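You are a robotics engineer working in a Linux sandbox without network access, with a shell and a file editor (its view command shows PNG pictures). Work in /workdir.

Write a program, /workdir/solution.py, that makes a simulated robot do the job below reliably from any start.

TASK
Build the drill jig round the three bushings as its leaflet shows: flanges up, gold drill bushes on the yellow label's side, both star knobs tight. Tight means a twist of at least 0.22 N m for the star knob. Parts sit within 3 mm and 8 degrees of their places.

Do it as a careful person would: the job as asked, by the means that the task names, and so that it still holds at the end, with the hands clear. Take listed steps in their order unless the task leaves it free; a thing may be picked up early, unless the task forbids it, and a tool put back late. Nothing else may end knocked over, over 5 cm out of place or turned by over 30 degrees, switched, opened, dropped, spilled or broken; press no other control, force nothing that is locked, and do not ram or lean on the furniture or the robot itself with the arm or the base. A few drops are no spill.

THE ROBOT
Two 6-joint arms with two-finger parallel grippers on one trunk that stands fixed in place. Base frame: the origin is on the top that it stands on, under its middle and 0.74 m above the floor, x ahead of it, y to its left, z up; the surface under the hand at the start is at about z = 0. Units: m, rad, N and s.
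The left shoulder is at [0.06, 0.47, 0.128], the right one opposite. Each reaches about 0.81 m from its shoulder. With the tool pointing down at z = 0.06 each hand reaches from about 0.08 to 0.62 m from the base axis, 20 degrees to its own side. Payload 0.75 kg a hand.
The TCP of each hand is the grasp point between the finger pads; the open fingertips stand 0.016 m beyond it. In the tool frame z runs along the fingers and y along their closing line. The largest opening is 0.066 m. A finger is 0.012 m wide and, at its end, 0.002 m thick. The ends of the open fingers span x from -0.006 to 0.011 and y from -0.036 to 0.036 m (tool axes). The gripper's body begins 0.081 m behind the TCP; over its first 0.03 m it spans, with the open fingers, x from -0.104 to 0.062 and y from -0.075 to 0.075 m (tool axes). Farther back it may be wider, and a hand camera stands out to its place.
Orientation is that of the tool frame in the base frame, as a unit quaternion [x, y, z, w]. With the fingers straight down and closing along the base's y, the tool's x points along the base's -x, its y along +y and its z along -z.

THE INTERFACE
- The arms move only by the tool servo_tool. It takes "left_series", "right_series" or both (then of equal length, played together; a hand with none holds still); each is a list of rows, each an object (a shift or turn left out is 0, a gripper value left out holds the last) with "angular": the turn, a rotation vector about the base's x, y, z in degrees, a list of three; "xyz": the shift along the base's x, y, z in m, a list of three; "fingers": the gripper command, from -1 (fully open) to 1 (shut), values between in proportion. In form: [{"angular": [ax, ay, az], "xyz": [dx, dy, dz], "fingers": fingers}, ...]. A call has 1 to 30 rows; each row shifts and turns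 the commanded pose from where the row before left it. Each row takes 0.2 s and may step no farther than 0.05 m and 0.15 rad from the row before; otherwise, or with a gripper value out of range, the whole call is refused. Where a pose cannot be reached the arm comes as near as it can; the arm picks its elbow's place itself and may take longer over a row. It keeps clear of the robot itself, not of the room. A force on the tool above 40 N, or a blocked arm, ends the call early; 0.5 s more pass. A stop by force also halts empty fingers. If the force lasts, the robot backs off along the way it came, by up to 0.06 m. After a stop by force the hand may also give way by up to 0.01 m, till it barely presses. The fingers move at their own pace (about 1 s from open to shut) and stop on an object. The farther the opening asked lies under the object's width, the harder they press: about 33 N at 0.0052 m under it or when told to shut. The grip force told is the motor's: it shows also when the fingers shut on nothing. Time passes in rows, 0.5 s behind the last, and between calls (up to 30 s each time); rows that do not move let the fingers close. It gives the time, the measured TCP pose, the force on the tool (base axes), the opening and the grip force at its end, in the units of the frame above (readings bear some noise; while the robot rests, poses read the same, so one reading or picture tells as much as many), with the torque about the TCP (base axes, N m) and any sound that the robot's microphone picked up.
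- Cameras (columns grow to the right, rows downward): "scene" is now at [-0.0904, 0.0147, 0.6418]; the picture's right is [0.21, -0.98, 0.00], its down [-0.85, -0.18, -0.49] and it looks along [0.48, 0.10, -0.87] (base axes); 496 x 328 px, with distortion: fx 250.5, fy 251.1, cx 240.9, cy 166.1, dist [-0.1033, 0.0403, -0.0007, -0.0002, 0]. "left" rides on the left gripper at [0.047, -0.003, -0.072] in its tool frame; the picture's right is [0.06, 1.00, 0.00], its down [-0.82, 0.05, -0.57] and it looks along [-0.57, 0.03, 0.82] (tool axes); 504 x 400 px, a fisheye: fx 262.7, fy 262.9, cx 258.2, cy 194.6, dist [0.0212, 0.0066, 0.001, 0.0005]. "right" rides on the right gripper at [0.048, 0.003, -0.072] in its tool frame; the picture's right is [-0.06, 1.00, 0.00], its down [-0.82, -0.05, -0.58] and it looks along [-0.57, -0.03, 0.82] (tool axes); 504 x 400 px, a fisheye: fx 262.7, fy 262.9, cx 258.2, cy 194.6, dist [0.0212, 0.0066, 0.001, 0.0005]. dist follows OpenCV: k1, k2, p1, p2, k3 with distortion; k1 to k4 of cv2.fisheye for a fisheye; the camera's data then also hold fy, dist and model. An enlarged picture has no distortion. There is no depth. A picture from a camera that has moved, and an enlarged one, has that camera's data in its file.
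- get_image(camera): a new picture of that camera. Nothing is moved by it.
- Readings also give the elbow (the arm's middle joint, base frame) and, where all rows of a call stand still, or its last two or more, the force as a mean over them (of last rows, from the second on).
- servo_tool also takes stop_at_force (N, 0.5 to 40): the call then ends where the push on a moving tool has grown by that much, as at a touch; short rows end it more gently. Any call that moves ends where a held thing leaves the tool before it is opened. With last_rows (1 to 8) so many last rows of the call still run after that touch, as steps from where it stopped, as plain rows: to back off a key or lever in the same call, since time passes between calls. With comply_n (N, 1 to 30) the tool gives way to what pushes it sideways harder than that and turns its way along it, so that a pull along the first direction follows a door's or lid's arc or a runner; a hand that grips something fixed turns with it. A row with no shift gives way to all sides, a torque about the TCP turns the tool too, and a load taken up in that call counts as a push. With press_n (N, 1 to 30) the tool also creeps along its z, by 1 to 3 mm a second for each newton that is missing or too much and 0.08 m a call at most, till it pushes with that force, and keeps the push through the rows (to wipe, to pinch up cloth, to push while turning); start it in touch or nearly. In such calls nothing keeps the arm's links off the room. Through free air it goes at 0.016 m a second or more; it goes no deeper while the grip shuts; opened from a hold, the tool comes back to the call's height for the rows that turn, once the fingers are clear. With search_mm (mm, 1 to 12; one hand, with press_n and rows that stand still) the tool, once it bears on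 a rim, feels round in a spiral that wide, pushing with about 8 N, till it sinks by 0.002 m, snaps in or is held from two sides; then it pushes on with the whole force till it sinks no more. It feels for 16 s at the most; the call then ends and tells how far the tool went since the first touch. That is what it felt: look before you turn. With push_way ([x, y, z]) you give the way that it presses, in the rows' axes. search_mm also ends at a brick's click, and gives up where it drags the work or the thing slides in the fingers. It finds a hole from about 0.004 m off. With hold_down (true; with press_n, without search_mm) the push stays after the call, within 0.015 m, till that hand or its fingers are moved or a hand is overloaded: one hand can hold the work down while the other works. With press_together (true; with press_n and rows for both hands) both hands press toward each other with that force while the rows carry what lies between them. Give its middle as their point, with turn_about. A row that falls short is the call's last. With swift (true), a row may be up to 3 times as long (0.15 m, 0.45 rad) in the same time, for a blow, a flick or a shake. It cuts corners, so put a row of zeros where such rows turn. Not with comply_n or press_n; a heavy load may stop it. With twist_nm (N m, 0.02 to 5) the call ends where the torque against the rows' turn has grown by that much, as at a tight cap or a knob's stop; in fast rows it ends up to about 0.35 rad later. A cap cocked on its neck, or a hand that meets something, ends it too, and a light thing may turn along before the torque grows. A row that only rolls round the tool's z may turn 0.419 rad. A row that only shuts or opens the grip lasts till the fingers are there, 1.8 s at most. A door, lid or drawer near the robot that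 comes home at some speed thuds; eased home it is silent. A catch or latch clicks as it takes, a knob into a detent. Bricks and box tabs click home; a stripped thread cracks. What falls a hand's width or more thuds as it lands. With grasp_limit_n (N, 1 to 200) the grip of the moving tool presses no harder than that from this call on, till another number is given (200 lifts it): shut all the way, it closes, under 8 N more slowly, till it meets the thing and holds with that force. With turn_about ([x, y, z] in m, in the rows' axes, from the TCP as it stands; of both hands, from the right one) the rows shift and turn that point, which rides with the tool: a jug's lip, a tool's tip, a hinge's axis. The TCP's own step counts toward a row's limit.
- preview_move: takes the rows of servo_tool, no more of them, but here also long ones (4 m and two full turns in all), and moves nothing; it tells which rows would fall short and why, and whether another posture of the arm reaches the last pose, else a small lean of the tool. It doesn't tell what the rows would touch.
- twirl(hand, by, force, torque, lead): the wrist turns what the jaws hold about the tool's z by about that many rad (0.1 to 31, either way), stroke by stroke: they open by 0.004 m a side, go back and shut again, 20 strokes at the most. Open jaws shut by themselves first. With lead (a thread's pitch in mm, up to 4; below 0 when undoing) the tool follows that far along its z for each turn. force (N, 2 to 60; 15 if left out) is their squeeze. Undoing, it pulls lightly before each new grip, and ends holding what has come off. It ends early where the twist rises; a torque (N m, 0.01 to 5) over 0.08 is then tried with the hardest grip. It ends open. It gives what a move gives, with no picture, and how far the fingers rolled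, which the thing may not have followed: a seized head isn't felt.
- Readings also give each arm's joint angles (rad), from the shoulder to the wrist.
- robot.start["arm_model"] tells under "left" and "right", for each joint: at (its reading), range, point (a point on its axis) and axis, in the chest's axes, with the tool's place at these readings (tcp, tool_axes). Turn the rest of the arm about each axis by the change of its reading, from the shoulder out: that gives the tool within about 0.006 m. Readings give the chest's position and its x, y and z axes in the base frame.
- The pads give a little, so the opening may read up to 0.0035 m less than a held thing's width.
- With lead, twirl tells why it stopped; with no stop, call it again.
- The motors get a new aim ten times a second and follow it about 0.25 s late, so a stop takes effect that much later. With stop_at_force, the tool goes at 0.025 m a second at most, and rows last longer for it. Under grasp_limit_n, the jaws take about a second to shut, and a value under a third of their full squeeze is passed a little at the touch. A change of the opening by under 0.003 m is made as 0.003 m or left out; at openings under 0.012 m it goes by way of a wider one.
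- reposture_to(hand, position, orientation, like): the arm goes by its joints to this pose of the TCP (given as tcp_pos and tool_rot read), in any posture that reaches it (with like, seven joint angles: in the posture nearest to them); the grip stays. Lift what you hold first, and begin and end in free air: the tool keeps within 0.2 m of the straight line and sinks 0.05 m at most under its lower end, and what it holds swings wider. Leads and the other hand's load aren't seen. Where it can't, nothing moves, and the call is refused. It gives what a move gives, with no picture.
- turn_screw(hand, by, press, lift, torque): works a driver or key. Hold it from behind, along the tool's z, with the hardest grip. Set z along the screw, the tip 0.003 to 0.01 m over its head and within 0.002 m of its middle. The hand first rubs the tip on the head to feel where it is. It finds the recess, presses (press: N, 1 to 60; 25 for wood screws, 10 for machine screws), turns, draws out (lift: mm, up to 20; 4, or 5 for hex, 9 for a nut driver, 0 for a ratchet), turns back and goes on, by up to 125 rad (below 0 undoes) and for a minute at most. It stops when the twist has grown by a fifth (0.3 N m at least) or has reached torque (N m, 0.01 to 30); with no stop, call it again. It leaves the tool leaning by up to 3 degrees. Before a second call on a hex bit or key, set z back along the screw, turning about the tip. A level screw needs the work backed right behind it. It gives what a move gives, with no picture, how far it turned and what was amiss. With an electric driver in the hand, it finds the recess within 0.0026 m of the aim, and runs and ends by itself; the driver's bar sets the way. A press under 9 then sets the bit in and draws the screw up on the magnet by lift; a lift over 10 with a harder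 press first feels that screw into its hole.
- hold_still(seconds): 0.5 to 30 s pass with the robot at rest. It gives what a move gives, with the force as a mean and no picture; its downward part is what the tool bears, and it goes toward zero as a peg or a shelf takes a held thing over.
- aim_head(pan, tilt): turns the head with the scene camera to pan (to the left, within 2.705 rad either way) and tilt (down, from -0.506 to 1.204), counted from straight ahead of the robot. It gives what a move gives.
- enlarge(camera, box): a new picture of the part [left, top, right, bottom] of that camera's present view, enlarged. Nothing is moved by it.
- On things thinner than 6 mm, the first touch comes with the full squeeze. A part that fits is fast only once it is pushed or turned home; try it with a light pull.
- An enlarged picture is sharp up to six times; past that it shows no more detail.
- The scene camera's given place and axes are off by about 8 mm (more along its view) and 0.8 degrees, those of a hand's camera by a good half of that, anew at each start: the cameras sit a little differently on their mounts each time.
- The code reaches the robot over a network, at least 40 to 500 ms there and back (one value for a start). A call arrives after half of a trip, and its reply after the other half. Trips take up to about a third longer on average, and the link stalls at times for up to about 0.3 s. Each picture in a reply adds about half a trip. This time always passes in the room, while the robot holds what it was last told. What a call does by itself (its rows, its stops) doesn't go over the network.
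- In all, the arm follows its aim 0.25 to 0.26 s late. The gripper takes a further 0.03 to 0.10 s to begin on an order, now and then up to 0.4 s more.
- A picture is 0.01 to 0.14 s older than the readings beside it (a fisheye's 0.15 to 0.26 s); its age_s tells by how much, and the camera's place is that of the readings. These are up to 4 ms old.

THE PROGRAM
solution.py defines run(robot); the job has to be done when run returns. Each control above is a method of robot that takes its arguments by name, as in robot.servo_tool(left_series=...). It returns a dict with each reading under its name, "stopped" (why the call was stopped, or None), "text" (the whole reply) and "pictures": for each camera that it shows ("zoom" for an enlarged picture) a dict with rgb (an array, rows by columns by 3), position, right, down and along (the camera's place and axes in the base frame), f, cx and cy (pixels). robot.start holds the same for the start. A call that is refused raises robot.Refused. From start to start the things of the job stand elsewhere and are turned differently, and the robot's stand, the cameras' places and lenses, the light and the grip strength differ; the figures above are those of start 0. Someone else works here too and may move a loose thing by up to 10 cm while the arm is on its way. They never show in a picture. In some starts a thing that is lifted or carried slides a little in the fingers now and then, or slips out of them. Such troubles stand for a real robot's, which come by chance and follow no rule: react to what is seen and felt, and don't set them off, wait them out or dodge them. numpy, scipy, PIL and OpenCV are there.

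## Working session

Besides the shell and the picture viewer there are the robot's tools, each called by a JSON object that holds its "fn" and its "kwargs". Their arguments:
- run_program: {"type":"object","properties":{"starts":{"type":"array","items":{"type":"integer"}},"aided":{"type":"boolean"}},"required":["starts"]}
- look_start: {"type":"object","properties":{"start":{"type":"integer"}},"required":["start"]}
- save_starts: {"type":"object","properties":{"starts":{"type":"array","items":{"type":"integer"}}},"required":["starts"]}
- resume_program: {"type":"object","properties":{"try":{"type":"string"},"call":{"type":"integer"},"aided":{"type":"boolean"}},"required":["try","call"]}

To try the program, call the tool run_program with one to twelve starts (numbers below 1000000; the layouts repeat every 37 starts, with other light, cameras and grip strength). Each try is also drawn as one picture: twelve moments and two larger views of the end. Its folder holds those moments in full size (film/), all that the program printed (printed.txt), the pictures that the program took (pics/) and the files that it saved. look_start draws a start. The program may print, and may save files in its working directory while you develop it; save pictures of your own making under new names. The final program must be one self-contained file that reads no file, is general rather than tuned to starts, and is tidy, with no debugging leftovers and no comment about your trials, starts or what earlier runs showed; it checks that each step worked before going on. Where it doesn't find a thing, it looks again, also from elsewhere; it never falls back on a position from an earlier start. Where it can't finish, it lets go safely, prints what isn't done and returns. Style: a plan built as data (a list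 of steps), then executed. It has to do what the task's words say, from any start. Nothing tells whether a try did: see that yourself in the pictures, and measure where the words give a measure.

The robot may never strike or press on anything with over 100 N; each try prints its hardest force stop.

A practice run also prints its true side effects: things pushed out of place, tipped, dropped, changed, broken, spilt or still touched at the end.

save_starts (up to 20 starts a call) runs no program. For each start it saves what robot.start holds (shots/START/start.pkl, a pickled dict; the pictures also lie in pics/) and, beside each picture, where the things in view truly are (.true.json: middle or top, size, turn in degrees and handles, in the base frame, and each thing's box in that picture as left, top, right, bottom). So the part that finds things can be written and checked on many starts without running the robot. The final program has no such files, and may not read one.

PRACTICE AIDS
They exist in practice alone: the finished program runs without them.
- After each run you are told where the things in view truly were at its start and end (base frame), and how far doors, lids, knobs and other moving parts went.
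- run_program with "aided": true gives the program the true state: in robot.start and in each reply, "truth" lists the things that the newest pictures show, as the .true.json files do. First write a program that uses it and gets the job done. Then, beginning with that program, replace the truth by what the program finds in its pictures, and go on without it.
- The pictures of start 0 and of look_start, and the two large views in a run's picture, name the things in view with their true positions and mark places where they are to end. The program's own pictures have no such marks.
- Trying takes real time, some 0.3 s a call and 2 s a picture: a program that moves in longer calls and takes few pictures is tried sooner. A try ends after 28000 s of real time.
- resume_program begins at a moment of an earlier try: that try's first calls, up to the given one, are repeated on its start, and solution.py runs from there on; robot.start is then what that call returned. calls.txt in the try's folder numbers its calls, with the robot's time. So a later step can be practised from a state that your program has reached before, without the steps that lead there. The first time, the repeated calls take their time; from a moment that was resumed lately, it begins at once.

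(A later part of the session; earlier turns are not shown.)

```bash
cd /workdir/dev; cat src/30_vision* src/35_survey*
```

```text
# ---------------------------------------------------------------- pictures and model fitting

class Picture:
    """A camera picture with its lens and its pose T in the base frame."""

    def __init__(self, data, T=None):
        self.rgb = np.asarray(data["rgb"])
        self.size = np.array(self.rgb.shape[1::-1])
        self.told = pose(data["position"],
                         Rotation.from_matrix(np.c_[data["right"], data["down"], data["along"]]).as_matrix())
        self.T = self.told if T is None else T
        self.f = np.array([data["f"], data.get("fy", data["f"])])
        self.centre = np.array([data["cx"], data["cy"]])
        self.model, self.dist = data.get("model"), data.get("dist")
        self.blockers = []
        logs = cv2.GaussianBlur(np.log(self.rgb.astype(np.float32) + 25), (0, 0), 0.8)
        self.tones = logs @ np.float32([[1 / 3, 1, -0.5], [1 / 3, -1, -0.5], [1 / 3, 0, 1]])
        self.light = cv2.GaussianBlur((self.rgb.astype(np.float32) / 255) ** 2.2, (0, 0), 0.8)
        self.fields = {}

    def lens(self, points):
        """Pixels of points given in the camera's frame."""
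        xy, z = points[..., :2], points[..., 2:]
        if self.model == "fisheye":
            r = norm(xy)[..., None] + 1e-12
            t = np.arctan2(r, z)
            xy = xy / r * t * np.polyval([*self.dist[::-1], 1], t * t)
        else:
            xy = xy / np.maximum(z, MM)
            if self.model == "radial":
                xy = xy * np.polyval([self.dist[1], self.dist[0], 1], (xy * xy).sum(-1, keepdims=True))
        return xy * self.f + self.centre

    def pixels(self, points):
        return self.lens(moved(inverse(self.T), points))

    def rays(self, pixels):
        """Directions, in the base frame, in which the pixels look."""
        xy = (np.asarray(pixels, float) - self.centre) / self.f
        r = norm(xy)[..., None] + 1e-12
        t = r
        if self.model:
            terms = self.dist[::-1] if self.model == "fisheye" else self.dist[1::-1]
            for _ in range(8):
                t = r / np.polyval([*terms, 1], t * t)
        t = t if self.model == "fisheye" else np.arctan(t)
        return np.concatenate([xy / r * np.sin(t), np.cos(t)], -1) @ self.T[:3, :3].T

    def on_level(self, pixels, z):
        way = self.rays(pixels)
        return self.T[:3, 3] + way * (z - self.T[2, 3]) / np.minimum(way[..., 2:], -0.01)

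    def pixel_size(self, point):
        depth = moved(inverse(self.T), point)
        return (norm(depth) if self.model == "fisheye" else max(depth[2], 0.01)) / self.f[0]

    def holds(self, pixels, margin=3):
        return ((pixels >= margin) & (pixels < self.size - 1 - margin)).all(-1)

    def edge_field(self, shrink):
        """Strength (0 to 1) and doubled direction of the edges, as complex numbers."""
        if shrink not in self.fields:
            tones = self.tones
            if shrink > 1:
                tones = cv2.GaussianBlur(tones, (0, 0), 0.4 * shrink)[::shrink, ::shrink]
            slope = cv2.Scharr(tones, cv2.CV_32F, 1, 0) + 1j * cv2.Scharr(tones, cv2.CV_32F, 0, 1)
            field = (slope * slope).sum(-1) / 32 ** 2
            power = np.abs(field).astype(np.float32)
            floor = 0.015 ** 2 + 4 * np.median(power)
            self.fields[shrink] = (field / (cv2.dilate(power, np.ones((3, 3))) + floor)).astype(np.complex64)
        return self.fields[shrink]

    def visible(self, points):
        """Which of the points no known solid hides."""
        free = np.ones(len(points), bool)
        for shape, T in self.blockers:
            back = inverse(T)
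            free &= ~shape.hides(moved(back, points), moved(back, self.T[:3, 3]))
        return free

    def outline(self, shape, T, spacing=4):
        """The shape's edges in view: points in its own frame, their pixels and their normals there."""
        eye = moved(inverse(T), self.T[:3, 3])
        nearest = moved(T, np.clip(moved(inverse(T), self.T[:3, 3]), shape.low, shape.high))
        points, tangents = shape.edges(eye, spacing * norm(nearest - self.T[:3, 3]) / self.f[0])
        keep = self.holds(self.pixels(moved(T, points)))
        keep[keep] = ~shape.hides(points[keep], eye)
        keep[keep] = self.visible(moved(T, points[keep]))
        points, tangents = points[keep], tangents[keep]
        pixels = self.pixels(moved(T, points))
        along = unit(self.pixels(moved(T, points + 0.1 * MM * tangents)) - pixels)
        return points, pixels, along[:, ::-1] * [-1, 1]

    def nearest_edges(self, pixels, normals, reach):
        """How far along each normal the best edge lies, and whether there is one."""
        t = np.arange(-reach - 1.5, reach + 1.6, 0.5)
        spots = pixels[:, None] + t[:, None] * normals[:, None]
        side = normals[:, None, ::-1] * [-1, 1]
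        strip = sum(cv2.remap(self.light, np.float32(spots + k * side), None, cv2.INTER_CUBIC, None, cv2.BORDER_REPLICATE)
                    for k in (-1, 0, 1)) / 3
        slope, t = norm(strip[:, 2:] - strip[:, :-2]), t[2:-2]
        before, at, after = slope[:, :-2], slope[:, 1:-1], slope[:, 2:]
        contrast = at / (norm(strip[:, 2:-2]) + 0.03)
        merit = (at >= before) * (at > after) * (contrast > 0.05) * np.minimum(contrast, 0.2) * np.exp(-(t / reach) ** 2)
        best = np.arange(len(pixels)), merit.argmax(1)
        bend = np.minimum(before[best] - 2 * at[best] + after[best], -1e-9)
        return t[best[1]] + 0.25 * (before[best] - after[best]) / bend, merit[best] > 0


@dataclass
class Fit:
    """A shape's pose as found in a picture."""
    T: np.ndarray
    support: float = 0.0
    count: int = 0
    information: np.ndarray = None


def best_shift(picture, pixels, normals, reach, shrink):
    """The pixel shift within reach that lays an outline best on the picture's edges, and its score."""
    if len(pixels) < 12:
        return np.zeros(2), 0.0
    r = int(np.ceil(reach / shrink))
    field = np.pad(picture.edge_field(shrink), r + 1)
    windows = np.lib.stride_tricks.sliding_window_view(field, (2 * r + 1, 2 * r + 1))
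    total = np.zeros((2 * r + 1, 2 * r + 1), np.complex64)
    turns = ((normals[:, 0] - 1j * normals[:, 1]) ** 2).astype(np.complex64)
    for (x, y), turn in zip(np.round(pixels / shrink).astype(int) + 1, turns):
        total += turn * windows[y, x]
    row, column = np.unravel_index(total.real.argmax(), total.shape)
    return (np.array([column, row]) - r) * float(shrink), total.real[row, column] / len(pixels)


def slide_onto(picture, shape, T, reach, plane=UP):
    """Slides the shape in a plane, by up to reach (m), to where it suits the picture best."""
    middle = moved(T, shape.middle)
    size = picture.pixel_size(middle)
    shrink = int(np.clip(round(max(reach / size / 25, 0.3 * MM / size)), 1, 4))
    _, pixels, normals = picture.outline(shape, T, 2 + 2 * shrink)
    shift, score = best_shift(picture, pixels, normals, reach / size, shrink)
    way = picture.rays(picture.pixels(middle) + shift)
    eye = picture.T[:3, 3]
    return shifted(T, eye + way * ((middle - eye) @ plane) / (way @ plane) - middle), score


def refine(picture, shape, T, slack, reaches=(5, 3, 2, 1.5)):
    """Fits the shape to the picture's edges. slack is the covariance of its shift and turn (base axes)."""
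    root = np.linalg.cholesky(slack + 1e-12 * np.eye(6))
    x = np.zeros(6)

    def placed(x):
        return nudged(T, root @ x)

    for reach in reaches:
        points, pixels, normals = picture.outline(shape, placed(x))
        if len(points) < 12:
            return Fit(T)
        offsets, found = picture.nearest_edges(pixels, normals, reach)
        world = moved(placed(x), points)
        arms = world - placed(x)[:3, 3]
        pull = np.stack([((picture.pixels(world + 1e-5 * e) - pixels) * normals).sum(1) for e in np.eye(3)], 1)
        jacobian = np.c_[pull, np.cross(arms, pull)] / 1e-5
        A, dx = jacobian @ root, np.zeros(6)
        for spread in np.linspace(reach / 2, max(reach / 4, 0.5), 5):
            weight = found / (1 + ((offsets - A @ dx) / spread) ** 2) ** 2 * min(1, 100 / len(points)) / spread ** 2
            dx = np.linalg.solve(A.T * weight @ A + np.eye(6), A.T * weight @ offsets - x)
        x = x + dx
    close = found & (np.abs(offsets - A @ dx) < 1)
    return Fit(placed(x), close.mean(), int(close.sum()), jacobian.T * weight @ jacobian)


def slack(shift, turn, axes=np.eye(3)):
    """A covariance from the spreads of shift (mm) and turn (degrees) along the given axes."""
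    frame = np.kron(np.eye(2), axes[:3, :3])
    return frame @ np.diag(np.r_[np.array(shift) * MM, np.radians(turn)] ** 2) @ frame.T


def locate(picture, shape, guesses, reach, doubt):
    """The best fit near any of the guessed poses, which may be off by reach (m) across the view."""
    view = unit(moved(guesses[0], shape.middle) - picture.T[:3, 3])
    tries = sorted((slide_onto(picture, shape, T, reach, view) for T in guesses), key=lambda result: -result[1])
    blur = max(1.0, 0.2 * MM / picture.pixel_size(moved(guesses[0], shape.middle)))
    reaches = [r * blur for r in (6, 4, 2.5)] + [1.5 * blur ** 0.5] * 2
    return max((refine(picture, shape, T, doubt, reaches) for T, _ in tries[:3]), key=lambda fit: fit.support)


# ---------------------------------------------------------------- finding things

def stitch(wide, tiles, focal=800.0):
    """One picture from enlarged tiles, each brought to the exposure of the wide picture."""
    boxes = [(np.array([[0, 0], tile.size]) - tile.centre) * focal / tile.f for tile in tiles]
    low, high = np.min(boxes, (0, 1)), np.max(boxes, (0, 1))
    rgb = np.zeros((*(high - low).astype(int)[::-1], 3), np.uint8)
    for tile, corners in zip(tiles, boxes):
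        own = grid(*(np.arange(10, n - 10, 12) for n in tile.size))
        same = np.clip(wide.pixels(tile.T[:3, 3] + tile.rays(own)), 0, wide.size - 1).astype(int)
        gain = np.median((wide.rgb[same[:, 1], same[:, 0]] + 1.0) / (tile.rgb[own[:, 1], own[:, 0]] + 1.0), 0)
        warp = np.c_[np.diag(focal / tile.f), corners[0] - low]
        cv2.warpAffine(np.uint8(np.minimum(tile.rgb * gain, 255)), warp, rgb.shape[1::-1], rgb, cv2.INTER_LINEAR,
                       cv2.BORDER_TRANSPARENT)
    right, down, along, position = wide.told[:3].T
    return Picture({"rgb": rgb, "f": focal, "cx": -low[0], "cy": -low[1], "position": position,
                    "right": right, "down": down, "along": along}, wide.T)


def colours(picture):
    """Masks of the colours, judged against the grey bench."""
    bench = picture.pixels(grid(np.linspace(0.1, 0.5, 30), np.linspace(-0.45, 0.45, 40), [0]))
    x, y = bench[picture.holds(bench)].astype(int).T
    light, redness, blueness = np.moveaxis(picture.tones - np.median(picture.tones[y, x], 0), -1, 0)
    return {"green": (redness < -0.12) & (blueness < 0.12),
            "blue": (blueness > 0.25) & (redness < -0.1),
            "wood": (redness > 0.15) & (blueness < -0.25),
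            "red": redness > 0.55,
            "gold": (redness < 0.55) & (blueness < -0.35),
            "black": (light < -0.3) & (np.abs(redness) < 0.3) & (np.abs(blueness) < 0.4),
            "grey": (np.abs(redness) < 0.2) & (np.abs(blueness) < 0.3)}


def share(picture, mask, points):
    """The share of the points that show on the mask."""
    pixels = picture.pixels(points)
    x, y = np.round(pixels[picture.holds(pixels)]).astype(int).T
    return mask[y, x].mean() if len(x) else 0.0


def find_large(picture, kind, mask, mark, turns):
    """Finds a large thing from a patch of its colour, which lies about the point mark of its frame."""
    closed = cv2.morphologyEx(np.uint8(mask), cv2.MORPH_CLOSE, np.ones((3, 3)))
    _, patches, stats, _ = cv2.connectedComponentsWithStats(closed)
    guesses = []
    for patch in 1 + np.argsort(-stats[1:, cv2.CC_STAT_AREA])[:8]:
        spots = picture.on_level(np.argwhere(patches == patch)[:, ::-1], mark[2])[:, :2]
        centre, sides, angle = cv2.minAreaRect(np.float32(spots))
        if 0.08 < max(sides) < 0.4 and norm(centre) < 0.9:
            along = np.radians(angle + 90 * (sides[1] > sides[0]))
            for turn, twist in itertools.product(turns, (-0.06, -0.03, 0, 0.03, 0.06)):
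                T = standing(*centre, mark[2], along + turn + twist) @ pose(-np.array(mark))
                guesses.append(slide_onto(picture, kind.shape, T, 0.03))
    guesses.sort(key=lambda guess: -guess[1])
    fits = [refine(picture, kind.shape, T, slack((5, 5, 6), (1, 1, 2))) for T, _ in guesses[:3]]
    return max(fits, key=lambda fit: fit.support, default=Fit(pose()))


def label_side(picture, gold, T):
    """The base's pose with its label on the side where yellow shows, or None."""
    label = grid(np.linspace(-28, 28, 15), np.linspace(-37, -27, 5), [24]) * MM
    poses = [T, T @ standing(0, 0, 0, np.pi)]
    shares = [share(picture, gold, moved(T, label)) for T in poses]
    return poses[np.argmax(shares)] if abs(shares[0] - shares[1]) > 0.25 else None


def resting(kind, spot, level, pitch=0.0, yaw=0.0):
    """The pose of a thing that rests on a level with its middle over the spot and its top leaning towards yaw."""
    T = standing(*spot[:2], 0, yaw) @ pose(turn=(0, pitch, 0)) @ pose(-kind.shape.middle)
    return shifted(T, UP * (level + 0.3 * MM - moved(T, kind.shape.skin)[:, 2].min()))


def level_under(spot, things):
    """The height of the highest slab under a spot, or of the bench."""
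    slabs = [(SOLE if thing.kind is BASE else thing.kind.shape, thing.T) for thing in things
             if thing.kind in (BASE, RACK, PLATE)]
    return max([T[2, 3] + slab.height for slab, T in slabs
                if (np.abs(moved(inverse(T), spot)[:2]) < slab.half).all()], default=0.0)


def attitudes(kind):
    """The pitches and yaws to try for a kind."""
    for pitch in kind.pitches:
        period = 360 // len(kind.alike)
        for yaw in range(0, 360, 20) if pitch % 180 else range(0, period, 15):
            yield np.radians(pitch), np.radians(yaw)


def busy_spots(picture, known):
    """Pixels round which there are curved edges that no known thing explains, strongest first."""
    contrast = norm(cv2.morphologyEx(picture.tones, cv2.MORPH_GRADIENT, np.ones((3, 3))))
    field = picture.edge_field(1) * np.minimum(contrast / 0.3, 1)
    for thing in known:
        for x, y in np.round(picture.outline(thing.kind.shape, thing.T, 1)[1]).astype(int):
            field[y - 3:y + 4, x - 3:x + 4] = 0
    size = picture.pixel_size(picture.on_level(picture.size / 2, 0))
    strength, real, imaginary = (cv2.GaussianBlur(np.float32(part), (0, 0), 7 * MM / size)
                                 for part in (np.abs(field), field.real, field.imag))
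    busy = strength - np.hypot(real, imaginary)
    peaks = np.argwhere((busy == cv2.dilate(busy, np.ones((int(14 * MM / size),) * 2))) & (busy > 0.025))
    return peaks[np.argsort(-busy[tuple(peaks.T)]), ::-1]


def judge(picture, masks, kind, T):
    """Fits a resting thing to the picture and scores it by its edges all round and by its colour."""
    shape = kind.shape
    T = refine(picture, shape, T, slack((2, 2, 0.5), (0.5, 0.5, 8)), (2.5, 1.5)).T
    _, pixels, normals = picture.outline(shape, T, 1.5)
    eye = moved(inverse(T), picture.T[:3, 3])
    across = pixels + np.array([-1, 0, 1])[:, None, None] * normals * 0.8
    x, y = np.round(across).astype(int).T
    match = (picture.edge_field(1)[y, x].T * (normals @ [1, -1j]) ** 2).real.max(0)
    rays = picture.rays(np.vstack([pixels + 1.5 * normals, pixels - 1.5 * normals])) @ T[:3, :3]
    weight = np.where(shape.hides(eye + 2 * rays, eye).reshape(2, -1).all(0), 0.3, 1)
    facing = unit(pixels - picture.pixels(moved(T, shape.middle))) @ arc(1, 0, 0.75)[0][:, :2].T
    facing = np.maximum(facing, 0) ** 4 * weight[:, None]
    edges = np.sqrt(np.maximum(match @ facing / (facing.sum(0) + 0.5), 0)).mean() ** 2
    skin = shape.skin[(shape.skin[:, 2] > kind.painted[0] * MM) & (shape.skin[:, 2] < kind.painted[1] * MM)]
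    skin = skin[::len(skin) // 300 + 1]
    skin = skin[~shape.hides(skin + 0.5 * MM * unit(eye - skin), eye)]
    colour = min(1.0, share(picture, masks[kind.colour], moved(T, skin)) / 0.7)
    return Thing(kind, T, edges * colour * (1 if lean_of(T) < 0.2 else 0.95))


def guesses_at(picture, masks, pixel, kinds, known, reach):
    """For each kind and pitch, the best fit near a pixel."""
    found = []
    for kind in kinds:
        spot = picture.on_level(pixel, kind.shape.middle[2])
        if share(picture, masks[kind.colour], spot + grid(*[np.linspace(-reach, reach, 9)] * 2, [0])) < 0.04:
            continue
        level = level_under(picture.on_level(pixel, kind.shape.middle[2] + 0.012), known)
        spot = picture.on_level(pixel, kind.shape.middle[2] + level)
        for _, turns in itertools.groupby(attitudes(kind), lambda turn: turn[0]):
            tries = [slide_onto(picture, kind.shape, resting(kind, spot, level, *turn), reach) for turn in turns]
            tries.sort(key=lambda result: -result[1])
            found.append(max((judge(picture, masks, kind, T) for T, _ in tries[:3]), key=lambda thing: thing.score))
    return found


def clash(a, b):
    """Whether two things would take up the same room."""
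    if (a.kind is PLATE) != (b.kind is PLATE):
        return False
    return norm(a.middle - b.middle) < 0.75 * sum(t.kind.shape.high[0] for t in (a, b))


def find_small(picture, kinds, known, centre, reach):
    """Guesses at the small parts that lie within reach (in x and y) of a centre and are not known yet."""
    masks, guesses = colours(picture), []
    for pixel in busy_spots(picture, known):
        spot = picture.on_level(pixel, 0.012)
        explained = any(t.score > 0.6 and norm(picture.pixels(t.middle) - pixel) * picture.pixel_size(spot)
                        < t.kind.shape.high[0] for t in guesses + known if t.kind in SMALL)
        if not explained and (np.abs(spot[:2] - centre[:2]) < reach).all() and on_bench(spot) and picture.visible(spot[None])[0]:
            guesses += guesses_at(picture, masks, pixel, kinds, known, 0.014)
    return guesses


def on_bench(spot):
    return -0.1 < spot[0] < 0.64 and abs(spot[1]) < 0.63


def likeliest(guesses, wanted):
    """The best of the guesses, at most as many of each kind as wanted."""
    found = []
    for guess in sorted(guesses, key=lambda t: -t.score * t.kind.width ** 0.15):
        if (guess.score > 0.4 and sum(t.kind is guess.kind for t in found) < wanted[guess.kind]
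                and not any(clash(guess, t) for t in found)):
            found.append(guess)
    return found
```

```bash
cd /workdir/dev; cat src/40_arm* src/45_cal* src/50_planner*
```

```text
# ---------------------------------------------------------------- the arms

class Trouble(Exception):
    """A step did not work; the state is safe, and the step may be tried afresh."""


def about_y(angle):
    c, s = np.cos(angle), np.sin(angle)
    return np.array([[c, 0, s], [0, 1, 0], [-s, 0, c]])


def about_z(angle):
    c, s = np.cos(angle), np.sin(angle)
    return np.array([[c, -s, 0], [s, c, 0], [0, 0, 1]])


def pointing(yaw, lean=0.0):
    """Tool axes: fingers down, camera looking towards yaw; lean swings the fingertips that way."""
    return about_z(yaw) @ about_y(np.pi - lean)


class Arm:
    """One arm: its kinematics, its calibration, and motion that allows for the joints' friction."""
    JOINTS = [0, 1, 3, 4, 5, 6]
    # The spread of the calibrated errors: six joint offsets and the sag of three joints.
    ERROR_SPREAD = np.array([0.02, 0.02, 0.02, 0.04, 0.04, 0.04, 0.01, 0.01, 0.01])

    def __init__(self, robot, side):
        self.robot, self.side = robot, side
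        start = robot.start
        model = start["arm_model"][side]
        points, at = np.array(model["point"]), np.array(model["at"])[self.JOINTS]
        self.limits = np.array(model["range"])[self.JOINTS]
        self.sign = np.sign(model["axis"][0][2])
        self.shoulder = points[1] + np.round(start["chest position"], 3)
        self.upper = (about_z(self.sign * at[0]) @ about_y(at[1])).T @ (points[3] - points[1])
        self.fore, self.hand = norm(points[5] - points[3]), norm(model["tcp"] - points[5])
        self.lens = Picture(start["pictures"][side])
        self.errors = np.zeros(len(self.ERROR_SPREAD))
        self.aim, self.way, self.bias, self.doubt = None, np.zeros(6), np.zeros(6), 3.0
        self.held, self.hold = None, None
        self.take(start)
        self.mount = self.told_mount = inverse(self.chain(self.q)) @ self.lens.told

    def links(self, q):
        """The elbow's place and the tool's pose for joint angles q."""
        R = about_z(self.sign * q[0]) @ about_y(q[1])
        elbow = self.shoulder + R @ self.upper
        R = R @ about_y(q[2])
        wrist = elbow + self.fore * R[:, 2]
        R = R @ about_z(self.sign * q[3]) @ about_y(q[4]) @ about_z(self.sign * q[5])
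        return elbow, pose(wrist + self.hand * R[:, 2], R)

    def chain(self, q):
        return self.links(q)[1]

    def unchain(self, T):
        """The joint angles (elbow up, wrist bent down) that give the pose T, or None."""
        x, y, z = T[:3, 3] - self.hand * T[:3, 2] - self.shoulder
        span, upper = norm([x, y, z]), norm(self.upper)
        if not abs(upper - self.fore) < span < upper + self.fore:
            return None
        slope = np.arctan2(np.hypot(x, y), z)
        first = slope - np.arccos((span ** 2 + upper ** 2 - self.fore ** 2) / (2 * span * upper))
        second = slope + np.arccos((span ** 2 + self.fore ** 2 - upper ** 2) / (2 * span * self.fore))
        bearing, lift = np.arctan2(y, x), first - np.arctan2(self.upper[0], self.upper[2])
        W = (about_z(bearing) @ about_y(second)).T @ T[:3, :3]
        return np.array([self.sign * bearing, lift, second - lift, self.sign * np.arctan2(W[1, 2], W[0, 2]),
                         np.arccos(np.clip(W[2, 2], -1, 1)), self.sign * np.arctan2(W[2, 1], -W[2, 0])])

    def bends(self, q, errors):
        """How far the true joint angles lie from the read ones."""
        levers = np.sin([q[1] + 0.2, q[1] + q[2], q[1] + q[2] + q[4]])
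        loads = np.array([[0.7, 0.4, 0.1], [0, 0.8, 0.2], [0, 0, 1]]) @ levers * errors[6:9]
        return errors[:6] + [0, loads[0], loads[1], 0, loads[2], 0]

    def tool(self, q=None, errors=None):
        """The tool's true pose."""
        q, errors = self.q if q is None else q, self.errors if errors is None else errors
        return self.chain(q + self.bends(q, errors))

    def solve(self, T):
        """The joint readings at which the tool truly has the pose T, or None."""
        true = self.unchain(T)
        return None if true is None else true - self.bends(true - self.bends(true, self.errors), self.errors)

    def take(self, reply):
        """Takes in a reply's readings; the tool's and elbow's places refine the rounded angles."""
        self.reply = reply
        told = np.array(reply[self.side + "_joint angles"])[self.JOINTS]
        T = pose(reply[self.side + "_tcp_pos"], Rotation.from_quat(reply[self.side + "_tool_rot"]).as_matrix())

        def misfit(q):
            elbow, tool = self.links(q)
            return np.r_[difference(tool, T) / ([1e-4] * 3 + [8e-4] * 3),
                         (elbow - reply[self.side + "_elbow"]) / 3e-4, (q - told) / 8e-4]

        self.q = told - np.linalg.lstsq(slopes(misfit, told), misfit(told), rcond=None)[0]
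        self.width = reply[self.side + "_width"]

    def aim_for(self, q, way):
        """The command that brings the joints to q, moving each its way, against weight and friction."""
        reach = norm((self.chain(q)[:3, 3] - self.shoulder)[:2])
        droop = np.array([0, 0.062 * reach - 0.0015, 0.002, 0, 0.005, 0])
        friction = np.array([0.0027, 0.011 + 0.021 * reach, 0.004, 0.0023, 0.0015, 0.0032])
        return q - droop + friction * way - self.bias

    def anchor(self):
        """Makes the commanded pose known, by commanding the one at which the arm rests."""
        self.aim, self.way = self.aim_for(self.q, 0), np.zeros(6)
        T = self.chain(self.aim)
        try:
            self.take(self.robot.reposture_to(hand=self.side, position=T[:3, 3].tolist(),
                                              orientation=Rotation.from_matrix(T[:3, :3]).as_quat().tolist(),
                                              like=np.insert(self.aim, 2, 0).tolist()))
        except self.robot.Refused:
            pass

    def rows(self, path):
        """Rows for servo_tool that lead the joints along the path, after taking up their slack."""
        if self.aim is None:
            self.anchor()
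        aims, previous = [], self.q
        for q in path:
            way = np.where(np.abs(q - previous) > 3e-4, np.sign(q - previous), self.way)
            if not aims and len(path) > 1 and (way != self.way).any():
                aims.append(self.aim_for(previous, 0.8 * way))
            aims.append(self.aim_for(q, way))
            self.way, previous = way, q
        rows = []
        for aim in aims:
            change = difference(self.chain(aim), self.chain(self.aim))
            only_rolls = np.abs(aim - self.aim)[:5].max() < 1e-9
            if only_rolls:
                change[3:] = self.chain(aim)[:3, 2] * self.sign * (aim - self.aim)[5]
            pieces = int(max(norm(change[:3]) / 0.049, norm(change[3:]) / (0.4 if only_rolls else 0.148))) + 1
            rows += [{"xyz": list(change[:3] / pieces), "angular": list(np.degrees(change[3:]) / pieces)}] * pieces
            self.aim = aim
        return rows

    def play(self, rows, **options):
        """Sends one call's rows and tells whether they ran to their end."""
        self.take(self.robot.servo_tool(**{self.side + "_series": rows}, **options))
        if self.reply["stopped"]:
            self.aim = None
        return not self.reply["stopped"]

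    def send(self, rows):
        for first in range(0, len(rows), 30):
            if not self.play(rows[first:first + 30]):
                raise Trouble(f"the {self.side} arm was {self.reply['stopped']}")

    def follow(self, path, free=True):
        """Moves along a path of joint angles. In free air, the arm learns from where it comes to rest."""
        self.doubt += 0.1 + 2 * norm(path[-1] - self.q)
        self.send(self.rows(path))
        if free and np.abs(self.q - path[-1]).max() > 0.08:
            self.aim = None
            raise Trouble(f"the {self.side} arm did not arrive")
        if free:
            self.doubt /= 1 + self.doubt
            self.bias += self.doubt * (self.q - path[-1])

    def press(self, force, **options):
        """Presses straight down with the force."""
        self.aim = None
        self.play([{}] * 4, press_n=force, push_way=[0, 0, -1], **options)

    @property
    def roll(self):
        """How far the hand is turned on its wrist, clockwise as seen from behind."""
        return self.sign * self.q[5]

    def twist(self, angle, step=0.148, **options):
        """Turns the hand clockwise on its wrist, and tells whether it went all the way."""
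        if self.aim is None:
            self.anchor()
        count = int(abs(angle) / step) + 1
        row = {"angular": list(np.degrees(self.chain(self.aim)[:3, 2] * angle / count))}
        self.aim[5], self.way[5] = self.aim[5] + self.sign * angle, np.sign(self.sign * angle)
        return self.play([row] * count, **options)

    def torque(self):
        """The clockwise twist that the hand exerts when it points down."""
        return self.reply[self.side + "_ft_torque"][2]

    def straight(self, T, step=0.03, start=None):
        """Joint angles along the straight way to T, easing to a stop."""
        start = self.tool() if start is None else start
        change = difference(T, start)
        count = int(max(norm(change[:3]) / step, norm(change[3:]) / 0.12)) + 1
        parts = np.linspace(0, 1, count + 1)[1:]
        if norm(change[:3]) / count > 0.006 or norm(change[3:]) / count > 0.04:
            parts = np.r_[parts[:-1], 1 - 0.4 / count, 1 - 0.1 / count, 1]
        path = [self.solve(nudged(start, part * change)) for part in parts]
        if any(q is None for q in path):
            raise Trouble("a pose lies out of reach")
        return path

    def swing(self, start, end):
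        """Joint angles along a smooth arc between two postures that does not dip under its lower end."""
        first, last = self.tool(start), self.tool(end)
        count = int(max(norm(last[:3, 3] - first[:3, 3]) / 0.03, np.abs(end - start).max() / 0.1)) + 3
        path = []
        for part in (1 - np.cos(np.linspace(0, np.pi, count + 1)[1:])) / 2:
            q = start + part * (end - start)
            T = self.tool(q)
            raised = self.solve(shifted(T, UP * max(min(first[2, 3], last[2, 3]) - T[2, 3], 0)))
            path.append(q if raised is None else raised)
        return path

    def rise(self, height):
        """Joint angles along the way straight up, as far as the arm reaches."""
        for part in (1, 0.7, 0.4):
            T = shifted(self.tool(), UP * height * part)
            if height > 0.004 and self.solve(T) is not None:
                return self.straight(T)
        return [self.q]

    def wind_back(self, T):
        """Rolls the open hand round just over the pose T, and lowers it there."""
        over = shifted(T, UP * max(self.tool()[2, 3] - T[2, 3], 0.006))
        end = self.solve(over)
        self.follow([np.r_[end[:5], self.q[5]], end] + self.straight(T, 0.012, over))

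    def move(self, T, step=0.03, free=True):
        self.follow(self.straight(T, step), free)

    def strain(self, T):
        """How ill the pose T suits the arm; infinite where it is out of reach."""
        q = self.solve(T)
        if q is None:
            return np.inf
        margins = np.minimum(q - self.limits[:, 0], self.limits[:, 1] - q) - [0.1, 0.1, 0.2, 0.2, 0.08, 0.15]
        if margins.min() < 0 or q[4] < 0.25 or abs(self.links(q)[0][1]) > 0.57:
            return np.inf
        return 6 * max(0.75 - q[2], 0) + 2 * max(0.2 - margins.min(), 0)

    def spread(self, width):
        """Sets the fingers' opening; 0 shuts them with their full squeeze."""
        self.send([{"fingers": float(np.clip(1 - 2 * width / OPENING, -1, 1))}])

    def fingers(self):
        width = round(self.width / MM, 1)
        return fingers(width, width)

    def look(self, points=None):
        """A picture from the hand's camera, enlarged round the points if there are any."""
        if points is None:
            reply = self.robot.get_image(camera=self.side)
        else:
            self.lens.T = self.tool() @ self.mount
            pixels = self.lens.pixels(points)
            middle = np.clip((pixels.min(0) + pixels.max(0)) / 2, 45, self.lens.size - 45)
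            half = np.clip(np.ptp(pixels, axis=0).max() / 2, 42, 170)
            corners = np.clip([middle - half, middle + half], 0, self.lens.size)
            reply = self.robot.enlarge(camera=self.side, box=[int(v) for v in corners.ravel()])
        picture = Picture(reply["pictures"][self.side if points is None else "zoom"])
        self.q = self.unchain(picture.told @ inverse(self.told_mount))
        picture.T, picture.blockers = self.tool() @ self.mount, [(self.fingers(), self.tool())]
        return picture


# ---------------------------------------------------------------- calibration

def fit_mount(arm, picture):
    """Finds how the camera sits on its hand from the open fingers in its picture."""
    tool = arm.tool()
    picture.blockers = []
    guesses = [shifted(tool, depth * MM * picture.T[:3, 2]) for depth in range(-10, 11, 2)]
    fit = locate(picture, arm.fingers(), guesses, 0.012, slack((3, 3, 3), (0.35, 0.35, 0.35)))
    if fit.support > 0.6:
        arm.mount = inverse(fit.T) @ picture.T
    picture.T, picture.blockers = tool @ arm.mount, [(arm.fingers(), tool)]
    return fit.support > 0.6


@dataclass
class Sighting:
    """The base as a hand's camera saw it: its pose in the tool's frame, and the weights of its errors."""
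    arm: Arm
    q: np.ndarray
    T: np.ndarray
    weights: np.ndarray


def sighting(arm, fit):
    doubt = np.linalg.inv(fit.information + np.eye(6)) + slack((0.6,) * 3, (0.15,) * 3)
    return Sighting(arm, arm.q, inverse(arm.tool()) @ fit.T, np.linalg.inv(np.linalg.cholesky(doubt)))


def varied(arm, poses, count, spare):
    """So many of the poses as differ most in the arm's joints, in an order that saves turning, and some spares."""
    if not poses:
        return []
    angles = np.array([arm.solve(tool) for tool in poses]) * [2, 2, 2, 2, 2, 0.7]
    chosen = [np.argmin([abs(yaw_of(tool) % (2 * np.pi) - np.pi) + norm(tool[:2, 2]) for tool in poses])]
    while len(chosen) < count + spare:
        chosen.append(norm(angles[:, None] - angles[chosen]).min(1).argmax())
    return [poses[k] for k in chosen[:1] + sorted(chosen[1:count], key=lambda k: angles[k, 5]) + chosen[count:]]


def calibrate(arms, sightings, rough):
    """Finds the arms' joint errors, and the base's pose, with which all sightings agree."""
    def base_at(x):
        return standing(*rough[:2, 3] + x[-3:-1] * 0.015, 0, yaw_of(rough) + x[-1] * 0.02)

    def errors_at(x):
        return dict(zip(arms, x[:-3].reshape(len(arms), -1) * Arm.ERROR_SPREAD))

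    def misfit(x):
        base, errors = base_at(x), errors_at(x)
        return np.concatenate([x] + [s.weights @ difference(s.arm.tool(s.q, errors[s.arm]) @ s.T, base)
                                     for s in sightings])

    x = least_squares(misfit, np.zeros(len(arms) * len(Arm.ERROR_SPREAD) + 3), loss="soft_l1", f_scale=2).x
    for arm, errors in errors_at(x).items():
        arm.errors = errors
    return base_at(x)


def scene_correction(picture, fit, base):
    """The motion that takes the scene camera from its told pose to where it sees the base in its true place."""
    carry = np.eye(6)
    carry[:3, 3:] = np.cross(base[:3, 3] - picture.T[:3, 3], np.eye(3))
    doubt = carry @ slack((6, 6, 10), (0.6, 0.6, 0.6), picture.T) @ carry.T
    noise = np.linalg.inv(fit.information + np.eye(6)) + slack((1,) * 3, (0.2,) * 3)
    return base @ inverse(nudged(base, doubt @ np.linalg.solve(doubt + noise, difference(fit.T, base))))


# ---------------------------------------------------------------- choosing grips and ways

CRUISE = 0.125                      # nothing on the bench but the leaflet is this high
WALL = 0.64                         # the hands keep within this much to either side
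LEANS = (0, 0.25, -0.25, 0.5, -0.5)
STEEP_LEANS = (0, 0.3, 0.5, 0.65, 0.75, 0.82, 0.88, -0.3, -0.5, -0.65, -0.72)
EASY = 2.5                          # a move that costs less than this is made as it is
TIPS = np.array([(9.5, 0, 16.9), (-0.5, 0, 16.9)]) * MM


def gripping(thing, R):
    """The tool's pose that has the axes R and pinches the thing at its waist, with the fingertips off the ground."""
    tool = pose(moved(thing.T, thing.waist[1]) - R @ thing.kind.pinch * MM, R)
    ground = moved(thing.T, thing.kind.shape.cloud)[:, 2].min()
    return shifted(tool, UP * max(ground + 0.8 * MM - moved(tool, TIPS)[:, 2].min(), 0))


def grips(thing):
    """The tool poses at which a thing can be pinched, each with the thing's pose as seen from it."""
    kind, axis = thing.kind, thing.T[:3, 2]
    upturned = axis[2] < -0.9
    if abs(axis[2]) > 0.9:
        turns = itertools.product(yaw_of(thing.T) + np.radians(kind.holds), STEEP_LEANS if upturned else LEANS)
    else:
        turns = itertools.product(np.arctan2(axis[1], axis[0]) + np.array([0, np.pi]), STEEP_LEANS)
    for yaw, lean in turns:
        tool = gripping(thing, pointing(yaw, lean))
        yield tool, inverse(tool) @ facing(thing, tool)


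def facing(thing, tool):
    """The thing's pose; a round thing is turned about its axis so that its y is the fingers' closing line."""
    if thing.kind.alike is not ROUND:
        return thing.T
    line = thing.T[:3, :3].T @ tool[:3, 1]
    return thing.T @ standing(0, 0, 0, np.arctan2(-line[0], line[1]))


def lowest(tool, hold=None, kind=None):
    """The height of the lowest point of the hand and of what it holds."""
    points = [hull.corners for hull in HAND] + [TIPS]
    if kind:
        points.append(moved(hold, kind.shape.bounds))
    return moved(tool, np.vstack(points))[:, 2].min()


def cruising(tool, hold=None, kind=None):
    """The pose straight above, high enough to cross the bench."""
    return shifted(tool, UP * max(CRUISE - lowest(tool, hold, kind), 0))


class Room:
    """The things that a hand has to keep clear of."""

    def __init__(self, things, arms):
        solids = [(thing.kind.shape, thing.T) for thing in things] + robot_solids(arms)
        self.points = np.vstack([moved(T, shape.cloud) for shape, T in solids])
        self.tree = cKDTree(self.points)

    def gap(self, tool, hulls, radius, under=0.03):
        """The least distance between hulls in the tool's frame and anything near, down to so far under them."""
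        corners = moved(tool, np.vstack([hull.corners for hull in hulls]))
        near = self.points[self.tree.query_ball_point(corners.mean(0), radius)]
        near = moved(inverse(tool), near[near[:, 2] > corners[:, 2].min() - under])
        return min(WALL - np.abs(corners[:, 1]).max(), *(hull.distance(near).min(initial=0.03) for hull in hulls))

    def hand_gap(self, tool):
        return min(self.gap(tool, HAND, 0.18), min(moved(tool, hull.corners)[:, 2].min() for hull in HAND))

    def crowding(self, tool, narrow, wide):
        """How tight it is for the hand with its fingers between two openings (mm); infinite where it won't fit."""
        tips = self.gap(tool, [member[0] for member in fingers(narrow, wide).members], 0.09, -0.5 * MM)
        if tips < 1.5 * MM:
            return np.inf
        body = self.hand_gap(tool)
        return np.inf if body < 5 * MM else 300 * max(9 * MM - tips, 0) + 100 * max(22 * MM - body, 0)


def robot_solids(arms):
    return [(POLE, pose())] + [(ARM_FOOT, standing(*arm.shoulder[:2])) for arm in arms]


@dataclass
class Move:
    """One pick and place: the tool's pose and the fingers' opening at the pick, and the thing's pose at the end."""
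    cost: float
    arm: Arm
    thing: Thing
    grip: np.ndarray
    opening: float
    goal: np.ndarray
    end: np.ndarray


def best_move(arms, things, thing, goals, turns, centre=None):
    """The cheapest way to bring a thing to one of the goals, turned by any of the turns (degrees), or None."""
    kind, room, costs = thing.kind, Room([other for other in things if other is not thing], arms), {}
    width = thing.waist[0]
    openings = [min(width + spare, OPENING / MM) for spare in (16, 9)]

    def cost(arm, tool, hold, wide):
        key = (np.round(tool, 4) + 0.0).tobytes(), wide
        if (arm, key) not in costs:
            high = cruising(tool, hold, kind)
            strain = arm.strain(tool) + 0.3 * arm.strain(high)
            if strain < np.inf and key not in costs:
                costs[key] = room.crowding(tool, width, wide) + (np.inf if room.hand_gap(high) < 0.012 else 0)
            costs[arm, key] = strain + costs.get(key, 0) + 6 * (1 + tool[2, 2]), arm.solve(tool)
        return costs[arm, key]

    best = None
    ends = [(goal, goal @ standing(0, 0, 0, turn)) for goal in goals for turn in np.radians(turns)]
    for arm, (grip, hold) in itertools.product(arms, grips(thing)):
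        if kind is KNOB and centre is not None and grip[2, 2] > -0.99:
            continue
        first, opening = min((cost(arm, grip, hold, wide)[0] + 0.5 * k, wide) for k, wide in enumerate(openings))
        if first >= (best.cost if best else np.inf):
            continue
        back, start = inverse(hold), arm.solve(grip)
        for goal, end in ends:
            release = end @ back
            if release[2, 2] > -0.55:
                continue
            second, finish = cost(arm, release, hold, openings[1])
            if first + second < (best.cost if best else np.inf):
                total = first + second + 0.05 * (norm(finish - start) + norm(start - arm.q))
                if centre is not None:
                    total += 0.4 + 3 * release[:2, 0] @ (centre[:2] - release[:2, 3])
                if not best or total < best.cost:
                    best = Move(total, arm, thing, grip, opening * MM, goal, end)
    return best


def free_spots(arms, things, thing, towards):
    """Free places on the bench for a thing, the best for its way on towards a point first."""
    room = Room([other for other in things if other is not thing], arms)
    spots = grid(np.arange(0.1, 0.5, 0.02), np.arange(-0.44, 0.45, 0.02), [0])
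    space = cKDTree(room.points[:, :2]).query(spots[:, :2])[0] - thing.kind.shape.high[0]
    away = norm(spots - thing.middle)
    cost = 0.5 * away - 4 * np.minimum(space, 0.06) + (away < 0.1) * thing.upright
    for point in (thing.middle, towards):
        shoulder = min((arm.shoulder[:2] for arm in arms), key=lambda shoulder: norm(shoulder - point[:2]))
        cost += 8 * np.maximum(np.abs(norm(spots[:, :2] - shoulder) - 0.39) - 0.13, 0)
    chosen = []
    for k in np.argsort(cost):
        if space[k] > 0.018 and len(chosen) < 8 and all(norm(spots[k] - spot) > 0.05 for spot in chosen):
            chosen.append(spots[k])
    return chosen


def route(arms, things, thing, goals, centre):
    """The first move of the easiest way to one of the goals, or to any free place if there are none."""
    kind, others = thing.kind, [other for other in things if other is not thing]
    direct = best_move(arms, things, thing, goals, kind.alike, centre) if thing.upright else None
    if direct and direct.cost < EASY or kind is PLATE:
        return direct
    limit = direct.cost - 0.7 if direct else np.inf
    spots = free_spots(arms, things, thing, goals[0][:3, 3] if goals else thing.middle)
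    for spot in spots[:3 if direct else None] if lean_of(thing.T) < 2.7 else ():
        there = Thing(kind, standing(*spot))
        first = best_move(arms, things, thing, [there.T], ROUND)
        if first and first.cost < limit:
            second = best_move(arms, others, there, goals, kind.alike, centre) if goals else first
            if second and second.cost < limit:
                return first
    if thing.upright:
        return direct
    pitch = np.radians(kind.pitches[1] if lean_of(thing.T) < 2.7 else 90)
    for spot, yaw in itertools.product(spots[:4], np.radians(ROUND[::3])):
        there = Thing(kind, resting(kind, spot, 0, pitch, yaw))
        first = best_move(arms, things, thing, [there.T], (0, 180))
        if first and best_move(arms, others, there, [standing(*spot)], ROUND):
            return first
    return None


def clearing(arms, things, loose, thing, goals, centre):
    """A move that takes away a loose neighbour which keeps the hands from the thing, or None."""
    near = [other for other in loose if other is not thing and other.kind is not PLATE
            and norm(other.middle - thing.middle) < 0.1]
    if near and route(arms, [t for t in things if t not in near], thing, goals, centre):
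        for other in sorted(near, key=lambda other: norm(other.middle - thing.middle)):
            move = route(arms, things, other, [], centre)
            if move:
                return move
    return None
```

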